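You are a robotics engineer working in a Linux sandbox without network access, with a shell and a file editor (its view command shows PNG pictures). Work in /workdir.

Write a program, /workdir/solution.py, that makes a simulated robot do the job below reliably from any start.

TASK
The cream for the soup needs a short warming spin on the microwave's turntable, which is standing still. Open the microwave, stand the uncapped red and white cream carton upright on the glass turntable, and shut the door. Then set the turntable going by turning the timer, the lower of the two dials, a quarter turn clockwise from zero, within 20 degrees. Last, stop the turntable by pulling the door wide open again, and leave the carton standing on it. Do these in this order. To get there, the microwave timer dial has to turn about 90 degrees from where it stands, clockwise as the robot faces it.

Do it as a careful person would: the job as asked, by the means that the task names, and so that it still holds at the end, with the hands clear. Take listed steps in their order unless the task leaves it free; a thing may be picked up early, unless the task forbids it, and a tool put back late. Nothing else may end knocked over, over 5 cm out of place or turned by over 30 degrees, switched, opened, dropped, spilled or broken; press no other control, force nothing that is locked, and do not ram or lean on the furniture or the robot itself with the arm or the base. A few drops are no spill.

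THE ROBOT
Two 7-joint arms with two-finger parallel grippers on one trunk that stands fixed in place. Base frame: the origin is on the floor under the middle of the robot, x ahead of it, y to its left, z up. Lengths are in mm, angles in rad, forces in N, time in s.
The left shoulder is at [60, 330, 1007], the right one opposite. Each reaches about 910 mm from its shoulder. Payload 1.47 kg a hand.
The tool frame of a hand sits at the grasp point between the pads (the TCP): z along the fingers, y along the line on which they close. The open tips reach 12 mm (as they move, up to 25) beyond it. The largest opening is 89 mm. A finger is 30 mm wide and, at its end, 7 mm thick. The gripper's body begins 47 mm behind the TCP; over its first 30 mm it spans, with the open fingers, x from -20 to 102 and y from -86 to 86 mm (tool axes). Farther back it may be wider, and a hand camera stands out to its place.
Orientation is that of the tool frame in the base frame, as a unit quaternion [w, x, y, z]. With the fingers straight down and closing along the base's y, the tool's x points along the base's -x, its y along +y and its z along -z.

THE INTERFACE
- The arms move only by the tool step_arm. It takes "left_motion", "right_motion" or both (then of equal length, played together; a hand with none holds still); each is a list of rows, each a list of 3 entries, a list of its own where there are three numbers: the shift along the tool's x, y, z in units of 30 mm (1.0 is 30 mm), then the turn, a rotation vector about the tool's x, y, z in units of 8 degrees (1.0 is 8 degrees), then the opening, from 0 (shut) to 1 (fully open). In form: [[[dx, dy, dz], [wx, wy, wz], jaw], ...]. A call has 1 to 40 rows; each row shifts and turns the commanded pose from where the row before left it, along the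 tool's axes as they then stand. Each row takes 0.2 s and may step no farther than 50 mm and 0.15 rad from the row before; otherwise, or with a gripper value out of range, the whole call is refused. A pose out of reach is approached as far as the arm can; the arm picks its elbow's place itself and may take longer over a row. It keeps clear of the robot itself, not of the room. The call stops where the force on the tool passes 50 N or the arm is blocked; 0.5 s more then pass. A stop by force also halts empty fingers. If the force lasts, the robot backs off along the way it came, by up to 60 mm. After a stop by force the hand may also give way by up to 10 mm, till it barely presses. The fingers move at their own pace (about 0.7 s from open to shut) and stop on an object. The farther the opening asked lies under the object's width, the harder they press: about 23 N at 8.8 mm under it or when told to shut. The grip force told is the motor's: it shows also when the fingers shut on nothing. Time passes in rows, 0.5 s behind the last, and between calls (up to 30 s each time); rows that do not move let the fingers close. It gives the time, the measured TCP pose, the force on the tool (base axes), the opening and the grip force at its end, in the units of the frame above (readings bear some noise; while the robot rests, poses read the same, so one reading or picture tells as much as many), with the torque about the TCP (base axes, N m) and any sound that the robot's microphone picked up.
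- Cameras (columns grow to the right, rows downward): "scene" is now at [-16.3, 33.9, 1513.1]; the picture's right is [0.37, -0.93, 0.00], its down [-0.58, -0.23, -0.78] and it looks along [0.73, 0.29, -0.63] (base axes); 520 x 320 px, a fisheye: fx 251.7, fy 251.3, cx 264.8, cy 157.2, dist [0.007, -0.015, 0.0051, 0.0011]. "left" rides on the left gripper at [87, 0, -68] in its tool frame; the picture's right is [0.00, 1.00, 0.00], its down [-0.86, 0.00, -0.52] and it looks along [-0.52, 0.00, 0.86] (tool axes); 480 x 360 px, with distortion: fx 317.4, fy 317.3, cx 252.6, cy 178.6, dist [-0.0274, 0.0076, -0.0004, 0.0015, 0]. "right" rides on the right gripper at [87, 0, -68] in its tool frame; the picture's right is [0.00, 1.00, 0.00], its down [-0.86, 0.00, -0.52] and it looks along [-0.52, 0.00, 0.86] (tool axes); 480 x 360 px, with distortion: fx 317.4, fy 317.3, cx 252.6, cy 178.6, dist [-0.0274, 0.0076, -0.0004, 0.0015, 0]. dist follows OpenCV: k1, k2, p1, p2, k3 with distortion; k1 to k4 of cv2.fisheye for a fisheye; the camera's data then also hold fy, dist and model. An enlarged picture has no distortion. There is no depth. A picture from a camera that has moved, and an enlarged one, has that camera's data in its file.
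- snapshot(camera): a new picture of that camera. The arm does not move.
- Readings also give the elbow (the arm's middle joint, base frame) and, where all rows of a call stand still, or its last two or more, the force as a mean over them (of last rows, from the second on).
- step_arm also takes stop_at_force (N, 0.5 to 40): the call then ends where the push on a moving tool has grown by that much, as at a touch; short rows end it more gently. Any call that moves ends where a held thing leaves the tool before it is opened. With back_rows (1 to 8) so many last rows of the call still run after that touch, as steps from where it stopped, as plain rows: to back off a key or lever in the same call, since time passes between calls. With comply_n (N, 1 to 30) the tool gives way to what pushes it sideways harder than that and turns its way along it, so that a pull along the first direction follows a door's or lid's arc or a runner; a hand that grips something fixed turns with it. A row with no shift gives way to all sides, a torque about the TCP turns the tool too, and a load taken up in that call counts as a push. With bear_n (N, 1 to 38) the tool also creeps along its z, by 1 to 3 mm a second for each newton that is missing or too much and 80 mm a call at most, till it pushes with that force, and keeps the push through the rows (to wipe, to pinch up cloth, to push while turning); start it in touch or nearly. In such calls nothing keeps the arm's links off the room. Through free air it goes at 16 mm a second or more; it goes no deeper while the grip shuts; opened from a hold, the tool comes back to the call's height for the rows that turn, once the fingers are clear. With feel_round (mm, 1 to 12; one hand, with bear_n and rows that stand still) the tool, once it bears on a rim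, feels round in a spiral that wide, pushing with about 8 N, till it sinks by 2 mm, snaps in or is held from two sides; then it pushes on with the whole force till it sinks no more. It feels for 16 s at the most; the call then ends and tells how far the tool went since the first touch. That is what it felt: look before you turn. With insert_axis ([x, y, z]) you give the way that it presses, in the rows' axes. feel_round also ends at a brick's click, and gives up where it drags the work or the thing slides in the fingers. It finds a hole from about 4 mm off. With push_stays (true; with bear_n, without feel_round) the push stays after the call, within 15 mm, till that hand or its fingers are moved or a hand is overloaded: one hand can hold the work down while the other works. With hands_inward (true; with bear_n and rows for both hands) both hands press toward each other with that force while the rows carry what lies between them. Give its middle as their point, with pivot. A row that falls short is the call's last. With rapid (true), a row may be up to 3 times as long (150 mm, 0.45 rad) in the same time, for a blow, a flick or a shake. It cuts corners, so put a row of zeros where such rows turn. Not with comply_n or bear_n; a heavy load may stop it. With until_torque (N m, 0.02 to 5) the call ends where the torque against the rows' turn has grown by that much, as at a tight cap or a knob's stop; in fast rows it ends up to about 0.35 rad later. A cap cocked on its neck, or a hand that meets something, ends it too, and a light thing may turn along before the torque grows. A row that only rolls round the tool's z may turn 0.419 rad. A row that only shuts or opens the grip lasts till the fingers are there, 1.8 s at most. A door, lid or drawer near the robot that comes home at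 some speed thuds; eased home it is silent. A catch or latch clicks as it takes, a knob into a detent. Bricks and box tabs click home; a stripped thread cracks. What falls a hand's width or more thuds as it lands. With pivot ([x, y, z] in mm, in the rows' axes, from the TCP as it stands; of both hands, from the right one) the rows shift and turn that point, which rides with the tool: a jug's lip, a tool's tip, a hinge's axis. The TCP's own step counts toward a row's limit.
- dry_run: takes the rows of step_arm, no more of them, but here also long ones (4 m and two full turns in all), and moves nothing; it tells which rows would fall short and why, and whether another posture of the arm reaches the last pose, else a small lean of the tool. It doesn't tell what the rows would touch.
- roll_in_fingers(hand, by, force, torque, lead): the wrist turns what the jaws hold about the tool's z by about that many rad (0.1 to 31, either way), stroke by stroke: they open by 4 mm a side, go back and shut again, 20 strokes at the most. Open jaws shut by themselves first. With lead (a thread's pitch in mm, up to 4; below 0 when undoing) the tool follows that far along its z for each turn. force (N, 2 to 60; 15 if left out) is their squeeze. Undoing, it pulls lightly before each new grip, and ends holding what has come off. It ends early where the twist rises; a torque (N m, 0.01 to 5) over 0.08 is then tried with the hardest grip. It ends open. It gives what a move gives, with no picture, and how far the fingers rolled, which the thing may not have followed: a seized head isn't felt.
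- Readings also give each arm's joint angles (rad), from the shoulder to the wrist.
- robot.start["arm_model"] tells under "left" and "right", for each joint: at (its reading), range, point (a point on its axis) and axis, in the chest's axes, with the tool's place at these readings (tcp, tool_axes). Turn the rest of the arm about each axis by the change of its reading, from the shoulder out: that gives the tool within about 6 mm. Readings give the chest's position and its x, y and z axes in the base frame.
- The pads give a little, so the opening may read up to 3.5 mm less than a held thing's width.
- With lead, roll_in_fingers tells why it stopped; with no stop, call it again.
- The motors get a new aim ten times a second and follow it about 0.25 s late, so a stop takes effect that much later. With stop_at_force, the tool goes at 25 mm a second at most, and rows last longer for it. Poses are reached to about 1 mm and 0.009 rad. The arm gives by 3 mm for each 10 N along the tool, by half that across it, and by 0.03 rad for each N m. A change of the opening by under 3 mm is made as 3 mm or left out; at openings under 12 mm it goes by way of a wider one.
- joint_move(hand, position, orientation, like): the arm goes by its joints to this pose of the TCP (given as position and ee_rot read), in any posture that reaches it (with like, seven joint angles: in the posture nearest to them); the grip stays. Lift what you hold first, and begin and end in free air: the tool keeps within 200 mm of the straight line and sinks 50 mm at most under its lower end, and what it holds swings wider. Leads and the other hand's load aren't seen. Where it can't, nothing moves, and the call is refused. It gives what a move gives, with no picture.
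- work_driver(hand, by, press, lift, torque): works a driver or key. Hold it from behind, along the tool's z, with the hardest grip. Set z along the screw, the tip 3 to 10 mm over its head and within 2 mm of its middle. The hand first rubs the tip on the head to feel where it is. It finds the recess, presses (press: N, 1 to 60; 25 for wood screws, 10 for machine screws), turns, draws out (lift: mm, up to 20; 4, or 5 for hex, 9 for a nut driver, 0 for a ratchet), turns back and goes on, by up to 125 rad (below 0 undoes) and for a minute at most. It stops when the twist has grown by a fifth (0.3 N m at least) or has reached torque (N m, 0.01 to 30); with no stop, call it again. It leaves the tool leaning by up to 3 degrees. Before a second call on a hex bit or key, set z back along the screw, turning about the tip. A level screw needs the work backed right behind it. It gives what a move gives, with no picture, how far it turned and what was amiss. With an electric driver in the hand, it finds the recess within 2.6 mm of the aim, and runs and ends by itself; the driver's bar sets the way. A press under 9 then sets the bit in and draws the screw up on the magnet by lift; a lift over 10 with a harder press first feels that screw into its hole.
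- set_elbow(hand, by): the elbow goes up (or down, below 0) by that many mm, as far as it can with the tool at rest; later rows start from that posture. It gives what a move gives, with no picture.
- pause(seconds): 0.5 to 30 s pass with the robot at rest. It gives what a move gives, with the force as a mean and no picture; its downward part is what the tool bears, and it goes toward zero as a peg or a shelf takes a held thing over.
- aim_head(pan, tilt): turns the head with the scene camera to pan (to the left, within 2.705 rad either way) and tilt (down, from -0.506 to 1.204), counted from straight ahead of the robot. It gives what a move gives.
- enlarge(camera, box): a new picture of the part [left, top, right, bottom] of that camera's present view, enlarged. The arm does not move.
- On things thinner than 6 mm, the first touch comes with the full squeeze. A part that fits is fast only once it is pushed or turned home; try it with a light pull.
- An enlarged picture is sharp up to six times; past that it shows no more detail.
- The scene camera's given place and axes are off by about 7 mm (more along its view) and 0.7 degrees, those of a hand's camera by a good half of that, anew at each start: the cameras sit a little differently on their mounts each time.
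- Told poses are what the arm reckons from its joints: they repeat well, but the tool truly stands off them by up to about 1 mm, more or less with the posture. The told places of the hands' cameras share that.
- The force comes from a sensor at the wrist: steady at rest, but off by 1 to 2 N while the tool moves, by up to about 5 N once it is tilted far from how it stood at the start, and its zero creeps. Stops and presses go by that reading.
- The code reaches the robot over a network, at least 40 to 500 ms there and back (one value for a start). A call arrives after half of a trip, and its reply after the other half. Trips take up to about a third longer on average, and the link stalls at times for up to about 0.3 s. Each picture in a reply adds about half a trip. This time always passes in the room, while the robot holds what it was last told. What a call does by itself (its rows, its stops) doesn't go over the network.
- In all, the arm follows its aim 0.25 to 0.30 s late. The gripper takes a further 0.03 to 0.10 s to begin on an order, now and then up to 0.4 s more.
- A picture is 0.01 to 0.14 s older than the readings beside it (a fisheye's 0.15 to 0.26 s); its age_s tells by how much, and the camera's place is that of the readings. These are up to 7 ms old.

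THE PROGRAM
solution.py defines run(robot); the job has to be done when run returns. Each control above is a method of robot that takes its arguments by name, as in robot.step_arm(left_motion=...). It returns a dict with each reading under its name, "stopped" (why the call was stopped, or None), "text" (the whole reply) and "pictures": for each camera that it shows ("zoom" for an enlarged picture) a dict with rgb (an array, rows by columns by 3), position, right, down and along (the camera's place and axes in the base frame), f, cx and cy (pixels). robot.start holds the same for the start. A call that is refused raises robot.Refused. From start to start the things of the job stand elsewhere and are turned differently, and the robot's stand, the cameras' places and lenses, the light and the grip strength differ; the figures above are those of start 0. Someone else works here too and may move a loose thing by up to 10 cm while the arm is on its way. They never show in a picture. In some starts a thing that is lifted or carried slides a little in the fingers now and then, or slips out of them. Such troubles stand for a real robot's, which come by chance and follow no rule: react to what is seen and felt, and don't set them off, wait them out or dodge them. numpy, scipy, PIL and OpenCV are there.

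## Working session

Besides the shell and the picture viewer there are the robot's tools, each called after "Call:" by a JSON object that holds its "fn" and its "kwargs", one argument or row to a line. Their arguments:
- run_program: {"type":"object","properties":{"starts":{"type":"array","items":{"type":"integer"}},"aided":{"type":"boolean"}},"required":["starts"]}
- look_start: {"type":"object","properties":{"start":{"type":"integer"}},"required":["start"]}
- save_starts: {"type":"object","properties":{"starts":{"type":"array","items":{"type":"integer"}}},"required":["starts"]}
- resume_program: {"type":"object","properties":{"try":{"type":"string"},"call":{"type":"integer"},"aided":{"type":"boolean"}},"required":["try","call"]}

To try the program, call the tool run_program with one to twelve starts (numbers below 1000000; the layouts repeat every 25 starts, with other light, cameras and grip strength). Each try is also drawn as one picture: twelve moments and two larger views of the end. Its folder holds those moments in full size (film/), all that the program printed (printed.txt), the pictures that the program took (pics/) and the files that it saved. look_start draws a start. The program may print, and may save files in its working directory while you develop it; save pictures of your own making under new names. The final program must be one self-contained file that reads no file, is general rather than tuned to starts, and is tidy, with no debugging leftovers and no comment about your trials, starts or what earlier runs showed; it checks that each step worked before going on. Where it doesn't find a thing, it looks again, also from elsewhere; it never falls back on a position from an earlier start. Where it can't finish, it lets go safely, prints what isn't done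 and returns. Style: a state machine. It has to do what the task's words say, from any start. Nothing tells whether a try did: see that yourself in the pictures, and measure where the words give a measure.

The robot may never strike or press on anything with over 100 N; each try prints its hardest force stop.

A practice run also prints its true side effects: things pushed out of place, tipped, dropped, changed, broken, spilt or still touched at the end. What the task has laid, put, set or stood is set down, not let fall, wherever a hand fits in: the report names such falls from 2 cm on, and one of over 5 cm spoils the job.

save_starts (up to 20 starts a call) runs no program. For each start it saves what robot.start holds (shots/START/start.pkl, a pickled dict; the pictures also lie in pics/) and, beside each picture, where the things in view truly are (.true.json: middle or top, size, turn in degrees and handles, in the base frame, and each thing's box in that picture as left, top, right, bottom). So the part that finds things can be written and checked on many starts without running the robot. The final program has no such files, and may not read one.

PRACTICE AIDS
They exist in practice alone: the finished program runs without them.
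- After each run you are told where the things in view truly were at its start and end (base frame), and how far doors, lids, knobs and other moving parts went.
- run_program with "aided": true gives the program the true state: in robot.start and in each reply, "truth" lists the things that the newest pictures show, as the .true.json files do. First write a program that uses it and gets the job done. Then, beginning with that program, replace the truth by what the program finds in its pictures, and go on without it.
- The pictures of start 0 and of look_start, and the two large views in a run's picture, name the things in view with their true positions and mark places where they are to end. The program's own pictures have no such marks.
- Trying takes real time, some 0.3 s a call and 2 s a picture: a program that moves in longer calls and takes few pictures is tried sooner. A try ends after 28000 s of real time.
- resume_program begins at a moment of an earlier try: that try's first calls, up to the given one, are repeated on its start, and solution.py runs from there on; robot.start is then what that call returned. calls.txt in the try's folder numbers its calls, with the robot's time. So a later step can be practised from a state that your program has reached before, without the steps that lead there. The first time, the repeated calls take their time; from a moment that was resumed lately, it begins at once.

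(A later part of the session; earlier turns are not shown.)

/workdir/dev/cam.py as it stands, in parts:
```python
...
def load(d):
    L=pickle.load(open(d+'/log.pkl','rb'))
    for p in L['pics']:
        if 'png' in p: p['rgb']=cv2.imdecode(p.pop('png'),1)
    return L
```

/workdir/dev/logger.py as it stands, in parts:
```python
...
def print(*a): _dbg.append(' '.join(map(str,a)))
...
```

Call:
{"fn": "run_program", "kwargs": {
  "starts": [11,12,14,3,2,20,9,13],
  "aided": true
}}

```text
start 11: the program ran to its end; ended at 249 s after 146 calls; force stops 0; side effects: none; picture: runs/008_start11/film.png
truly, at the start (base frame, mm): microwave door middle [461.0, -481.0, 1051.0], turned to 0.0 degrees (shut 0.0, open 100.0); light cream carton middle [614.0, -110.0, 976.0], turned -1.0 degrees; microwave timer dial middle [279.0, -624.0, 1007.0], turned to 0.0 degrees (shut 0.0, open 300.0); microwave power dial middle [279.0, -624.0, 1104.0], turned to 180.0 degrees (shut 0.0, open 180.0); microwave turntable middle [572.0, -604.0, 958.0], turned to 0.0 degrees (shut 0.0, open 90.0)
truly, at the end (base frame, mm): microwave door middle [446.0, -233.0, 1051.0], turned to 92.2 degrees (shut 0.0, open 100.0); light cream carton middle [555.0, -615.0, 1028.0], turned -19.0 degrees; microwave plate top [572.0, -604.0, 962.0], turned -50.0 degrees; microwave timer dial middle [279.0, -624.0, 1007.0], turned to 89.5 degrees (shut 0.0, open 300.0); microwave power dial middle [279.0, -624.0, 1104.0], turned to 180.0 degrees (shut 0.0, open 180.0)
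truly, parts that move: microwave door turns from 0 (shut) to 100 (open) degrees: 0 at the start, 0 to 92.2 on the way, 92.2 at the end; microwave timer dial turns from 0 (shut) to 300 (open) degrees: 0 at the start, 0 to 95 on the way, 89.5 at the end; microwave power dial turns from 0 (shut) to 180 (open) degrees: 180 at the start, 180 to 180 on the way, 180 at the end; microwave turntable turns from 0 (shut) to 90 (open) degrees: 0 at the start, 0 to 804.9 on the way, 804.9 at the end

start 12: the program ran to its end; ended at 215 s after 156 calls; force stops 0; side effects: none; picture: runs/008_start12/film.png
truly, at the start (base frame, mm): microwave door middle [496.0, -446.0, 1051.0], turned to 0.0 degrees (shut 0.0, open 100.0); light cream carton middle [612.0, -166.0, 976.0], turned -20.0 degrees; microwave timer dial middle [314.0, -588.0, 1007.0], turned to 0.0 degrees (shut 0.0, open 300.0); microwave power dial middle [314.0, -588.0, 1104.0], turned to 180.0 degrees (shut 0.0, open 180.0)
truly, at the end (base frame, mm): microwave door middle [481.0, -198.0, 1051.0], turned to 92.1 degrees (shut 0.0, open 100.0); light cream carton middle [590.0, -569.0, 1028.0], turned -5.0 degrees; microwave timer dial middle [314.0, -588.0, 1007.0], turned to 89.5 degrees (shut 0.0, open 300.0); microwave power dial middle [314.0, -588.0, 1104.0], turned to 180.0 degrees (shut 0.0, open 180.0)
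truly, parts that move: microwave door turns from 0 (shut) to 100 (open) degrees: 0 at the start, 0 to 92.1 on the way, 92.1 at the end; microwave timer dial turns from 0 (shut) to 300 (open) degrees: 0 at the start, 0 to 95 on the way, 89.5 at the end; microwave power dial turns from 0 (shut) to 180 (open) degrees: 180 at the start, 180 to 180 on the way, 180 at the end; microwave turntable turns from 0 (shut) to 90 (open) degrees: 0 at the start, 0 to 767.9 on the way, 767.9 at the end

start 14: the program ran to its end; ended at 244 s after 144 calls; force stops 0; side effects: none; picture: runs/008_start14/film.png
truly, at the start (base frame, mm): microwave door middle [616.0, -114.0, 1051.0], turned to 0.0 degrees (shut 0.0, open 100.0); light cream carton middle [554.0, 194.0, 976.0], turned -148.0 degrees; microwave timer dial middle [589.0, -343.0, 1007.0], turned to 0.0 degrees (shut 0.0, open 300.0); microwave power dial middle [589.0, -343.0, 1104.0], turned to 180.0 degrees (shut 0.0, open 180.0)
truly, at the end (base frame, mm): microwave door middle [430.0, 50.0, 1051.0], turned to 92.1 degrees (shut 0.0, open 100.0); light cream carton middle [782.0, -121.0, 1028.0], turned 34.0 degrees; microwave plate top [782.0, -122.0, 962.0], turned 50.0 degrees; microwave timer dial middle [589.0, -343.0, 1007.0], turned to 89.4 degrees (shut 0.0, open 300.0); microwave power dial middle [589.0, -343.0, 1104.0], turned to 180.0 degrees (shut 0.0, open 180.0)
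truly, parts that move: microwave door turns from 0 (shut) to 100 (open) degrees: 0 at the start, 0 to 92.1 on the way, 92.1 at the end; microwave timer dial turns from 0 (shut) to 300 (open) degrees: 0 at the start, 0 to 95.6 on the way, 89.4 at the end; microwave power dial turns from 0 (shut) to 180 (open) degrees: 180 at the start, 180 to 180 on the way, 180 at the end; microwave turntable turns from 0 (shut) to 90 (open) degrees: 0 at the start, 0 to 860.3 on the way, 860.3 at the end

start 3: the program ran to its end; ended at 181 s after 143 calls; force stops 0; side effects: none; picture: runs/008_start3/film.png
truly, at the start (base frame, mm): microwave door middle [616.0, 36.0, 1051.0], turned to 0.0 degrees (shut 0.0, open 100.0); light cream carton middle [454.0, 351.0, 976.0], turned 149.0 degrees; microwave timer dial middle [588.0, -193.0, 1007.0], turned to 0.0 degrees (shut 0.0, open 300.0); microwave power dial middle [588.0, -193.0, 1104.0], turned to 180.0 degrees (shut 0.0, open 180.0)
truly, at the end (base frame, mm): microwave door middle [430.0, 200.0, 1051.0], turned to 92.0 degrees (shut 0.0, open 100.0); light cream carton middle [780.0, 29.0, 1028.0], turned 176.0 degrees; microwave plate top [781.0, 28.0, 962.0], turned -84.0 degrees; microwave timer dial middle [588.0, -193.0, 1007.0], turned to 90.6 degrees (shut 0.0, open 300.0)
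truly, parts that move: microwave door turns from 0 (shut) to 100 (open) degrees: 0 at the start, 0 to 92.2 on the way, 92 at the end; microwave timer dial turns from 0 (shut) to 300 (open) degrees: 0 at the start, 0 to 95.4 on the way, 90.6 at the end; microwave power dial turns from 0 (shut) to 180 (open) degrees: 180 at the start, 180 to 180 on the way, 180 at the end; microwave turntable turns from 0 (shut) to 90 (open) degrees: 0 at the start, 0 to 726.3 on the way, 726.3 at the end

start 2: the program ran to its end; ended at 225 s after 143 calls; force stops 0; side effects: none; picture: runs/008_start2/film.png
truly, at the start (base frame, mm): microwave door middle [666.0, 36.0, 1051.0], turned to 0.0 degrees (shut 0.0, open 100.0); light cream carton middle [639.0, 439.0, 976.0], turned 151.0 degrees; microwave timer dial middle [638.0, -193.0, 1007.0], turned to 0.0 degrees (shut 0.0, open 300.0); microwave power dial middle [638.0, -193.0, 1104.0], turned to 180.0 degrees (shut 0.0, open 180.0)
truly, at the end (base frame, mm): microwave door middle [480.0, 201.0, 1051.0], turned to 92.4 degrees (shut 0.0, open 100.0); light cream carton middle [832.0, 30.0, 1028.0], turned -74.0 degrees; microwave plate top [831.0, 28.0, 962.0], turned 28.0 degrees; microwave timer dial middle [638.0, -193.0, 1007.0], turned to 90.0 degrees (shut 0.0, open 300.0)
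truly, parts that move: microwave door turns from 0 (shut) to 100 (open) degrees: 0 at the start, 0 to 92.4 on the way, 92.4 at the end; microwave timer dial turns from 0 (shut) to 300 (open) degrees: 0 at the start, 0 to 95.7 on the way, 90 at the end; microwave power dial turns from 0 (shut) to 180 (open) degrees: 180 at the start, 180 to 180 on the way, 180 at the end; microwave turntable turns from 0 (shut) to 90 (open) degrees: 0 at the start, 0 to 837.9 on the way, 837.9 at the end

start 20: the program ran to its end; ended at 200 s after 147 calls; force stops 0; side effects: none; picture: runs/008_start20/film.png
truly, at the start (base frame, mm): microwave door middle [461.0, -481.0, 1051.0], turned to 0.0 degrees (shut 0.0, open 100.0); light cream carton middle [519.0, -198.0, 976.0], turned -133.0 degrees; microwave plate top [572.0, -604.0, 962.0], turned -135.0 degrees; microwave timer dial middle [279.0, -624.0, 1007.0], turned to 0.0 degrees (shut 0.0, open 300.0); microwave turntable middle [572.0, -604.0, 958.0], turned to 0.0 degrees (shut 0.0, open 90.0)
truly, at the end (base frame, mm): microwave door middle [445.0, -233.0, 1051.0], turned to 92.1 degrees (shut 0.0, open 100.0); light cream carton middle [563.0, -595.0, 1028.0], turned 170.0 degrees; microwave timer dial middle [279.0, -624.0, 1007.0], turned to 90.1 degrees (shut 0.0, open 300.0); microwave power dial middle [279.0, -624.0, 1104.0], turned to 180.0 degrees (shut 0.0, open 180.0)
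truly, parts that move: microwave door turns from 0 (shut) to 100 (open) degrees: 0 at the start, 0 to 92.1 on the way, 92.1 at the end; microwave timer dial turns from 0 (shut) to 300 (open) degrees: 0 at the start, 0 to 95.2 on the way, 90.1 at the end; microwave turntable turns from 0 (shut) to 90 (open) degrees: 0 at the start, 0 to 723.9 on the way, 723.9 at the end; microwave power dial turns from 0 (shut) to 180 (open) degrees: 180 at the start, 180 to 180 on the way, 180 at the end

start 9: the program ran to its end; ended at 222 s after 142 calls; force stops 0; side effects: none; picture: runs/008_start9/film.png
truly, at the start (base frame, mm): microwave door middle [666.0, -64.0, 1051.0], turned to 0.0 degrees (shut 0.0, open 100.0); light cream carton middle [593.0, 366.0, 976.0], turned 68.0 degrees; microwave timer dial middle [638.0, -293.0, 1007.0], turned to 0.0 degrees (shut 0.0, open 300.0); microwave power dial middle [638.0, -293.0, 1104.0], turned to 180.0 degrees (shut 0.0, open 180.0)
truly, at the end (base frame, mm): microwave door middle [480.0, 99.0, 1051.0], turned to 91.7 degrees (shut 0.0, open 100.0); light cream carton middle [832.0, -72.0, 1028.0], turned 180.0 degrees; microwave plate top [831.0, -72.0, 962.0], turned 16.0 degrees; microwave timer dial middle [638.0, -293.0, 1007.0], turned to 89.3 degrees (shut 0.0, open 300.0)
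truly, parts that move: microwave door turns from 0 (shut) to 100 (open) degrees: 0 at the start, 0 to 91.8 on the way, 91.7 at the end; microwave timer dial turns from 0 (shut) to 300 (open) degrees: 0 at the start, 0 to 95 on the way, 89.3 at the end; microwave power dial turns from 0 (shut) to 180 (open) degrees: 180 at the start, 180 to 180 on the way, 180 at the end; microwave turntable turns from 0 (shut) to 90 (open) degrees: 0 at the start, 0 to 826 on the way, 826 at the end

start 13: the program ran to its end; ended at 194 s after 144 calls; force stops 0; side effects: none; picture: runs/008_start13/film.png
truly, at the start (base frame, mm): microwave door middle [616.0, -14.0, 1051.0], turned to 0.0 degrees (shut 0.0, open 100.0); light cream carton middle [586.0, 256.0, 976.0], turned -48.0 degrees; microwave plate top [782.0, -22.0, 962.0], turned -90.0 degrees; microwave timer dial middle [589.0, -243.0, 1007.0], turned to 0.0 degrees (shut 0.0, open 300.0); microwave power dial middle [589.0, -243.0, 1104.0], turned to 180.0 degrees (shut 0.0, open 180.0)
truly, at the end (base frame, mm): microwave door middle [430.0, 150.0, 1051.0], turned to 91.9 degrees (shut 0.0, open 100.0); light cream carton middle [783.0, -22.0, 1028.0], turned -2.0 degrees; microwave plate top [782.0, -22.0, 962.0], turned -76.0 degrees; microwave timer dial middle [589.0, -243.0, 1007.0], turned to 90.7 degrees (shut 0.0, open 300.0)
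truly, parts that move: microwave door turns from 0 (shut) to 100 (open) degrees: 0 at the start, 0 to 91.9 on the way, 91.9 at the end; microwave timer dial turns from 0 (shut) to 300 (open) degrees: 0 at the start, 0 to 95.9 on the way, 90.7 at the end; microwave power dial turns from 0 (shut) to 180 (open) degrees: 180 at the start, 180 to 180 on the way, 180 at the end; microwave turntable turns from 0 (shut) to 90 (open) degrees: 0 at the start, 0 to 734.2 on the way, 734.2 at the end
```

```bash
cd /workdir; grep -H "MOVED\|DRY\|refused\|another\|Trace\|short" runs/008*/debug.txt | cut -c1-150; for d in runs/008*; do echo $d $(grep "plan" $d/debug.txt | sed 's/np.float64//; s/array.*//; s/plan//; s/Path//' | tr -d "()',\n" | cut -c1-200); echo "    " $(grep "travel" $d/debug.txt | awk '{printf "%s%s ",substr($2,1,1),$3}') "| down z:" $(grep " down " $d/debug.txt | awk '{print $13}') "| lift" $(grep " lift " $d/debug.txt | awk '{print $3, $7}'); done; grep -h "   carton" runs/008*/debug.txt | awk '{print $4,$6}' | sort | uniq -c | tr '\n' ';'; grep -h "swing\|turned\|home" runs/008*/debug.txt | awk '{gsub(/[\[\],]/,""); f=sqrt($5*$5+$6*$6+$7*$7); if(f>m[$1])m[$1]=f} END{for(k in m)print k,m[k]}'; grep -c click runs/008*/debug.txt | tr '\n' ' '; python3 -c "
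import sys; sys.path.insert(0,'dev')
from cam import *
print([(i,p['tag']) for i,p in enumerate(load('runs/008_start11')['pics'])])"
```

```text
runs/008_start11/debug.txt:  the right arm took another posture
runs/008_start11/debug.txt:  the right arm took another posture
runs/008_start11/debug.txt:  the right arm took another posture
runs/008_start11/debug.txt:  the right arm took another posture
runs/008_start12/debug.txt:  the right arm took another posture
runs/008_start13/debug.txt:  the left arm took another posture
runs/008_start13/debug.txt:  the right arm took another posture
runs/008_start13/debug.txt:  the right arm took another posture
runs/008_start13/debug.txt:  the right arm took another posture
runs/008_start14/debug.txt:  the left arm took another posture
runs/008_start2/debug.txt:  the left arm took another posture
runs/008_start2/debug.txt:  the right arm took another posture
runs/008_start2/debug.txt:  the right arm took another posture
runs/008_start20/debug.txt:  the right arm took another posture
runs/008_start20/debug.txt:  the right arm took another posture
runs/008_start3/debug.txt:  the right arm took another posture
runs/008_start3/debug.txt:  the right arm took another posture
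runs/008_start9/debug.txt:  the left arm took another posture
runs/008_start9/debug.txt:  the right arm took another posture
runs/008_start11 View right 1.4 Load right 0.73 Shift right 1.18 Door right 1.15 re 0.7637455899943335 Dial right 1.09
     l2 r3 r2 r2 r3 r3 r2 r3 r2 r3 r3 r2 r3 r3 r4 r3 r3 | down z: 1008.1 1015.9 | lift 54.5 -2.3] 54.8 -2.7]
runs/008_start12 View right 1.4 Load right 0.99 Shift left 1.06 Door left 1.14 re 0.9742897152900696 Dial right 1.1
     l2 r3 r2 r2 l2 l3 l3 r3 r3 l3 l2 r3 r3 r3 l2 l3 | down z: 1008.2 1016.5 | lift 54.3 -2.5] 54.9 -1.4]
runs/008_start13 View right 1.4 Load right 1.0 Shift left 1.18 Door left 1.38 re 1.0002384185791016 Dial right 1.01
     l2 l2 r2 r2 r2 r2 l2 l2 l2 r2 r3 r2 r3 l2 l2 r2 r3 l2 l2 | down z: 1008.2 1015.6 | lift 54.4 -1.8] 54.8 -2.6]
runs/008_start14 View right 1.4 Load right 1.0 Shift left 1.19 Door left 1.35 re 0.9987648129463196 Dial right 1.01
     l2 l2 r3 r2 r2 l2 l3 l2 r2 r4 l2 l2 r2 r3 l2 l2 | down z: 1008.0 1016.7 | lift 54.5 -2.1] 54.7 -2.8]
runs/008_start2 View right 1.4 Load right 1.0 Shift left 1.19 Door left 1.4 re 1.000219702720642 Dial right 1.0
     l2 l2 r2 r2 r2 r2 r2 l2 l2 l2 r2 r2 l2 l2 r2 r3 l2 l2 | down z: 1008.1 1019.3 | lift 54.4 -2.3] 54.8 -1.3]
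runs/008_start20 View right 1.4 Load right 0.71 Shift right 1.18 Door right 1.22 re 0.7378212920823746 Dial right 1.01
     l2 r3 r2 r2 r3 r3 r2 r3 r3 r2 r3 r3 r3 r3 r3 | down z: 1007.8 1015.6 | lift 54.4 -2.9] 54.7 -3.0]
runs/008_start3 View right 1.4 Load right 1.0 Shift left 1.19 Door left 1.38 re 1.0002342462539673 Dial right 1.0
     l2 r2 r2 r2 r2 r2 l2 l2 l2 r2 r2 l2 l3 r2 r3 l3 l2 | down z: 1007.8 1016.3 | lift 54.5 -3.6] 54.8 -2.5]
runs/008_start9 View right 1.4 Load right 1.0 Shift left 0.62 Door left 1.4 re 1.0002540349960327 Dial right 1.0
     l2 l2 r2 r2 r2 r2 l2 l3 l2 r2 r2 l2 l2 r2 r3 l2 l2 | down z: 1008.0 1016.2 | lift 54.5 -2.0] 54.8 -2.0]
     48 1028.0] 0;      4 1034.0] 0;      4 1035.0] 0;      1 1035.0] 3;      4 1036.0] 0;      1 1036.0] 3;      2 1037.0] 0;     97 976.0] 0;      7 977.0] 0;      7 991.0] 0;      1 991.0] 1;     14 992.0] 0;      1 992.0] 1;      1 992.0] 3;      7 993.0] 0;      1 993.0] 1;swing 8.81476
turned 6.01082
home 13.6426
runs/008_start11/debug.txt:1 runs/008_start12/debug.txt:1 runs/008_start13/debug.txt:1 runs/008_start14/debug.txt:1 runs/008_start2/debug.txt:1 runs/008_start20/debug.txt:1 runs/008_start3/debug.txt:1 runs/008_start9/debug.txt:1 [(0, 'survey'), (1, 'oven'), (2, 'oven zoom'), (3, 'carton'), (4, 'carton zoom'), (5, 'view'), (6, 'view'), (7, 'shift0'), (8, 'shift1'), (9, 'shift2'), (10, 'held'), (11, 'held'), (12, 'held'), (13, 'held'), (14, 'left'), (15, 'prehandle'), (16, 'posthandle'), (17, 'door'), (18, 'door zoom'), (19, 'carton'), (20, 'carton zoom'), (21, 'load0'), (22, 'load2'), (23, 'load3'), (24, 'side held'), (25, 'side held'), (26, 'side held'), (27, 'side held'), (28, 'placed'), (29, 'out'), (30, 'carton'), (31, 'carton zoom'), (32, 'shut'), (33, 'door'), (34, 'door zoom'), (35, 'predial'), (36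, 'dial'), (37, 'dial zoom'), (38, 'dial'), (39, 'dial zoom'), (40, 'prehandle'), (41, 'posthandle'), (42, 'door'), (43, 'door zoom'), (44, 'carton'), (45, 'carton zoom'), (46, 'dial'), (47, 'dial zoom')]
```

```bash
cd /workdir; ls; ls dev runs; cat dev/p1_geom.py
```

```text
dev
m.png
pics
runs
shots
solution.py
start0
t.py
tt.py
dev:
build.sh
cam.py
e1.py
e2.py
e3.py
e4.py
elb.py
lib0.py
logger.py
mont.py
off.py
overlay.py
p1_geom.py
p2_plan.py
p3_stub.py
p4_rig.py
p5_job.py

runs:
003_start0
004_start0
005_start0
006_start0
007_start0
008_start11
008_start12
008_start13
008_start14
008_start2
008_start20
008_start3
008_start9
"""Warm a carton of cream in the microwave: load it, start the timer, open the door again.

Lengths are in mm, angles in rad unless given through DEG. The "oven frame" has its origin on the
counter under the door's hinge, x into the oven, y to the left and z up.
"""
from dataclasses import dataclass, field

import cv2
import numpy as np
from scipy.optimize import least_squares
from scipy.spatial.transform import Rotation

DEG = np.pi / 180
HANDS = ("left", "right")
UP = np.array([0.0, 0.0, 1.0])
FULL_GAP = 89.0

# The microwave, in the oven frame.
BAR = np.array([-38.0, -317.0, 0.0])
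TIMER = np.array([0.0, -401.0, 97.0])
PLATE = np.array([179.0, -180.0, 52.0])
CEILING = 240.0
DOOR_SWEEP = 345.0

# The carton: half its width, and the heights of its red top and of its spout.
CARTON_HALF, CARTON_TOP, CARTON_SPOUT = 27.0, 122.0, 133.0


# ---------------------------------------------------------------- geometry

def turn(axis, angle):
    """Rotation matrices about a coordinate axis (0, 1 or 2) for an angle or an array of them."""
    angle = np.asarray(angle, float)
    i, j = (axis + 1) % 3, (axis + 2) % 3
    m = np.zeros(angle.shape + (3, 3))
    m[..., axis, axis] = 1
    m[..., i, i] = m[..., j, j] = np.cos(angle)
    m[..., j, i] = np.sin(angle)
    m[..., i, j] = -np.sin(angle)
    return m


def aim(yaw, pitch, roll=0.0):
    """Tool axes for fingers that head along yaw and dip by pitch; the camera is on top at roll 0."""
    level = np.array([[0.0, 0, 1], [0, -1, 0], [1, 0, 0]])
    return turn(2, yaw) @ turn(1, pitch) @ level @ turn(2, roll)


def vec(x, y, z):
    return np.stack(np.broadcast_arrays(x, y, z), -1).astype(float)


def heading(yaw):
    return vec(np.cos(yaw), np.sin(yaw), 0)


def rotate(m, v):
    return np.einsum("...ij,...j->...i", m, v)


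def from_rotvec(v):
    return Rotation.from_rotvec(v).as_matrix()


def to_rotvec(m):
    return Rotation.from_matrix(m).as_rotvec()


def wrap(angle, period=2 * np.pi):
    return (angle + period / 2) % period - period / 2


@dataclass
class Place:
    """Where an upright thing stands: its origin and its turn about the vertical."""
    at: np.ndarray
    yaw: float

    @property
    def axes(self):
        return turn(2, self.yaw)

    def outer(self, points):
        return np.asarray(points) @ self.axes.T + self.at

    def inner(self, points):
        return (np.asarray(points) - self.at) @ self.axes

    def seen_from(self, frame):
        return Place(frame.inner(self.at), self.yaw - frame.yaw)

    def placed_in(self, frame):
        return Place(frame.outer(self.at), self.yaw + frame.yaw)


# ---------------------------------------------------------------- the arms

# Balls that cover the right arm when all joints read zero: link, place from the shoulder, radius.
LINK_BALLS = np.array([
    [0, 0, 0, -220, 52], [0, 0, 0, -140, 52], [1, 0, 0, -70, 50], [1, 0, 0, 0, 50],
    [2, 0, 72, 0, 52], [2, 0, 72, 100, 52], [2, 0, 0, 105, 48],
    [3, 0, 0, 165, 46], [3, 20, 10, 228, 46], [3, 52, 22, 293, 47], [3, 52, -30, 293, 47],
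    [4, 52, -65, 293, 45], [4, -25, -60, 372, 48], [4, -25, 0, 372, 47], [4, -25, 0, 430, 44],
    [5, -25, 0, 488, 43], [5, -25, -28, 545, 37], [5, -25, -55, 590, 30], [5, -25, -44, 635, 38],
    [6, -25, 24, 635, 40], [6, -63, 10, 635, 41], [6, -101, 0, 630, 43], [6, -101, 0, 675, 41],
    [6, -101, 0, 718, 41]], float)
# Balls that cover the hand, in the tool frame: place, radius, share of the gap by which y grows.
HAND_BALLS = np.array([
    [0, 0, -120, 43, 0], [0, 16, -82, 35, 0], [0, -16, -82, 35, 0], [94, 0, -84, 20, 0],
    [58, 0, -112, 14, 0], [0, 36, -62, 22, 0.31], [0, -36, -62, 22, -0.31],
    [0, 13, -26, 17, 0.5], [0, -13, -26, 17, -0.5], [0, 3, 7, 16, 0.5], [0, -3, 7, 16, -0.5]], float)
N_LINK, N_FINGER = len(LINK_BALLS), 4
BALL_RADIUS = np.r_[LINK_BALLS[:, 4], HAND_BALLS[:, 3]].astype(np.float32)
BALL_LINK = np.r_[LINK_BALLS[:, 0], np.full(len(HAND_BALLS), 7)].astype(int)
# The room that each ball should have around it: the links need more than the hand.
BALL_ROOM = np.r_[np.where(LINK_BALLS[:, 0] == 6, 18, 28), np.full(len(HAND_BALLS), 10)].astype(np.float32)
SELF_PAIRS = np.array([(a, b) for a in range(N_LINK) for b in range(a, len(BALL_LINK))
                       if BALL_LINK[b] - BALL_LINK[a] >= 2 and a < 19 and b > 12
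                       and not (a > 8 and b < 16) and not (a > 16 and b < N_LINK + 3)]).T


class Arm:
    """Kinematics of one arm, for many postures at a time."""

    def __init__(self, start, hand):
        model = start["arm_model"][hand]
        self.hand = hand
        self.low, self.high = np.array(model["range"]).T
        chest = np.array(start["chest position"])
        left, _, right = np.linalg.svd(np.array(model["tool_axes"]).T)
        self._define(np.array(model["point"]) + chest, np.array(model["axis"]),
                     np.array(model["tcp"]) + chest, left @ right)
        rot, shift = self._links(-np.array([model["at"]]))
        self._define(rotate(rot[0, :7], self.point) + shift[0, :7], rotate(rot[0, :7], self.axis),
                     rot[0, 7] @ self.tcp + shift[0, 7], rot[0, 7] @ self.tool_axes)
        self.shoulder = self.point[0]
        self.link_balls = self.shoulder + LINK_BALLS[:, 1:4] * [1, 1 if hand == "right" else -1, 1]

    def _define(self, point, axis, tcp, tool_axes):
        self.point, self.tcp, self.tool_axes = point, tcp, tool_axes
        self.axis = axis / np.linalg.norm(axis, axis=1, keepdims=True)
        self.skew = np.cross(np.eye(3), self.axis[:, None])

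    def _links(self, q):
        joint = (np.eye(3) + np.sin(q)[..., None, None] * self.skew
                 + (1 - np.cos(q))[..., None, None] * (self.skew @ self.skew))
        rot, shift = np.empty((len(q), 8, 3, 3)), np.zeros((len(q), 8, 3))
        rot[:, 0] = np.eye(3)
        for i in range(7):
            rot[:, i + 1] = rot[:, i] @ joint[:, i]
            shift[:, i + 1] = shift[:, i] + (rot[:, i] - rot[:, i + 1]) @ self.point[i]
        return rot, shift

    def tool(self, q):
        rot, shift = self._links(np.atleast_2d(q))
        return rot[:, 7] @ self.tcp + shift[:, 7], rot[:, 7] @ self.tool_axes

    def balls(self, q, gap):
        rot, shift = self._links(np.atleast_2d(q))
        link = BALL_LINK[:N_LINK]
        hand = HAND_BALLS[:, :3] + np.outer(HAND_BALLS[:, 4], [0, gap, 0])
        hand = hand @ self.tool_axes.T + self.tcp
        return np.concatenate([rotate(rot[:, link], self.link_balls) + shift[:, link],
                               hand @ rot[:, 7].transpose(0, 2, 1) + shift[:, 7, None]], 1)

    def solve(self, q, position, axes, rounds, inset=None):
        """Least joint motion towards the poses: the postures, their miss and how deft they are."""
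        for done in range(rounds + 1):
            rot, shift = self._links(q)
            tcp, now = rot[:, 7] @ self.tcp + shift[:, 7], rot[:, 7] @ self.tool_axes
            error = np.c_[(position - tcp) / 300, 0.5 * np.cross(now, axes, axis=1).sum(2)]
            axis = rotate(rot[:, :7], self.axis)
            lever = tcp[:, None] - rotate(rot[:, :7], self.point) - shift[:, :7]
            jacobian = np.concatenate([np.cross(axis, lever) / 300, axis], 2)
            square = jacobian.transpose(0, 2, 1) @ jacobian + 3e-4 * np.eye(6)
            if done == rounds:
                miss = np.abs(error).max(1) + np.abs(now - axes).max((1, 2))
                return q, miss, np.sqrt(np.linalg.eigvalsh(square)[:, 0])
            step = (jacobian @ np.linalg.solve(square, error[..., None]))[..., 0]
            q = q + step / np.maximum(1, np.abs(step).max(1, keepdims=True) / 0.6)
            if inset is not None:
                q = np.clip(q, self.low + inset, self.high - inset)


# ---------------------------------------------------------------- the room

def boxes(*spans):
    """Boxes (x from, x to, y from, y to, z from, z to) as middles and half sizes."""
    spans = np.array(spans, np.float32).reshape(-1, 3, 2)
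    return spans.mean(2), (spans[..., 1] - spans[..., 0]) / 2


TRUNK = boxes((-175, 175, -480, 480, 0, 742), (-145, -72, -36, 36, 0, 1450), (-170, 25, -85, 85, 1420, 1600))
UNSEEN_ROOM = boxes((260, 2000, -2000, 2000, 0, 1200), (-2000, 2000, -2000, -620, 0, 1200),
                    (-2000, 2000, 620, 2000, 0, 1200))
FLOORS = boxes((-242, 420, -505, 2000, -910, 0), (30, 360, -455, 0, 0, 41), (45, 315, -315, -45, 0, 56))
KITCHEN = boxes(
    (30, 360, -27, 0, 0, 268), (30, 360, -455, -333, 0, 268), (30, 360, -455, 0, CEILING, 268),
    (330, 900, -2000, 2000, 0, 2000), (0, 30, -455, -343, 0, 268),      # oven, wall and panel
    (-2000, 900, -1500, -950, -910, 2000),                              # side wall
    (-170, 330, 305, 2000, 0, 36), (210, 330, 0, 2000, 0, 330))         # low and tall clutter
DIALS = boxes((-33, 0, -424, -378, 74, 120), (-33, 0, -424, -378, 171, 217))
DOOR = boxes((0, 30, -343, 0, 18, 266))
HANDLE = boxes((-45, -31, -324, -310, 60, 222), (-38, 0, -323, -311, 71, 83), (-38, 0, -323, -311, 199, 211))
CARTON = boxes((-29, 29, -29, 29, 0, CARTON_TOP), (-13, 13, -13, 13, 0, CARTON_SPOUT))
CARTON_BALLS = np.array([(x, y, z) for x in (-16, 16) for y in (-16, 16) for z in (16, 48, 82, 118)], float)
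CARTON_BALL_RADIUS = 15.0


def distance(points, solid):
    """Distance of points (n, m, 3) from the nearest of some boxes; below zero inside."""
    nearest = np.full(points.shape[:2], np.inf, np.float32)
    x, y, z = np.ascontiguousarray(points.transpose(2, 0, 1), np.float32)
    for middle, half in zip(*solid):
        dx, dy, dz = (np.abs(c - m) - h for c, m, h in zip((x, y, z), middle, half))
        outside = np.sqrt(np.maximum(dx, 0) ** 2 + np.maximum(dy, 0) ** 2 + np.maximum(dz, 0) ** 2)
        nearest = np.minimum(nearest, outside + np.minimum(np.maximum(np.maximum(dx, dy), dz), 0))
    return nearest


@dataclass
class Room:
    """What an arm has to keep clear of. The carton's place is in the oven frame."""
    oven: Place = None
    door: float = 0.0
    carton: Place = None
    other: np.ndarray = None

    def margins(self, arm, q, gap, door=None, carton=None, touches=None, carries=False):
        """Room to spare for each posture, by kind: 1 is enough and 0 is contact.

        touches names what the fingers may touch; carton is (places, yaws) where it has been moved.
        """
        balls = arm.balls(q, gap)
        first, second = SELF_PAIRS
        apart = np.linalg.norm((balls[:, first] - balls[:, second]).astype(np.float32), axis=2)
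        found = {"joints": np.minimum(q - arm.low, arm.high - q).min(1) / 0.3,
                 "itself": (apart - BALL_RADIUS[first] - BALL_RADIUS[second]).min(1) / 14,
                 "trunk": (distance(balls[:, 4:], TRUNK) - BALL_RADIUS[4:]).min(1) / 30}
        if self.other is not None:
            apart = (balls ** 2).sum(2)[..., None] + (self.other ** 2).sum(1) - 2 * balls @ self.other.T
            found["other arm"] = ((np.sqrt(np.abs(apart)) - BALL_RADIUS).min(2) - BALL_RADIUS).min(1) / 35

        def spare(name, points, solid):
            room = (distance(points, solid) - BALL_RADIUS) / BALL_ROOM
            found[name] = room[:, 4:-N_FINGER if name == touches else None].min(1)

        if self.oven is None:
            spare("room", balls, UNSEEN_ROOM)
            return found
        balls = self.oven.inner(balls)
        to_door = turn(2, -(self.door if door is None else door))
        spare("floors", balls, FLOORS)
        spare("kitchen", balls, KITCHEN)
        spare("dials", balls, DIALS)
        spare("door", balls @ to_door, DOOR)
        spare("handle", balls @ to_door, HANDLE)
        if carton is None and self.carton is not None:
            carton = self.carton.at[None], self.carton.yaw
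        if carton is not None:
            at, axes = carton[0][:, None], turn(2, carton[1])
            spare("carton", (balls - at) @ axes, CARTON)
            if carries:
                load = CARTON_BALLS @ np.swapaxes(axes, -1, -2) + at
                room = [distance(load, KITCHEN), distance(load, DIALS),
                        distance(load @ to_door, DOOR), distance(load @ to_door, HANDLE)]
                found["load"] = (np.min(room, (0, 2)) - CARTON_BALL_RADIUS) / 18
        return found

    def margin(self, *args, **kwargs):
        return np.min(np.broadcast_arrays(*self.margins(*args, **kwargs).values()), 0)
```

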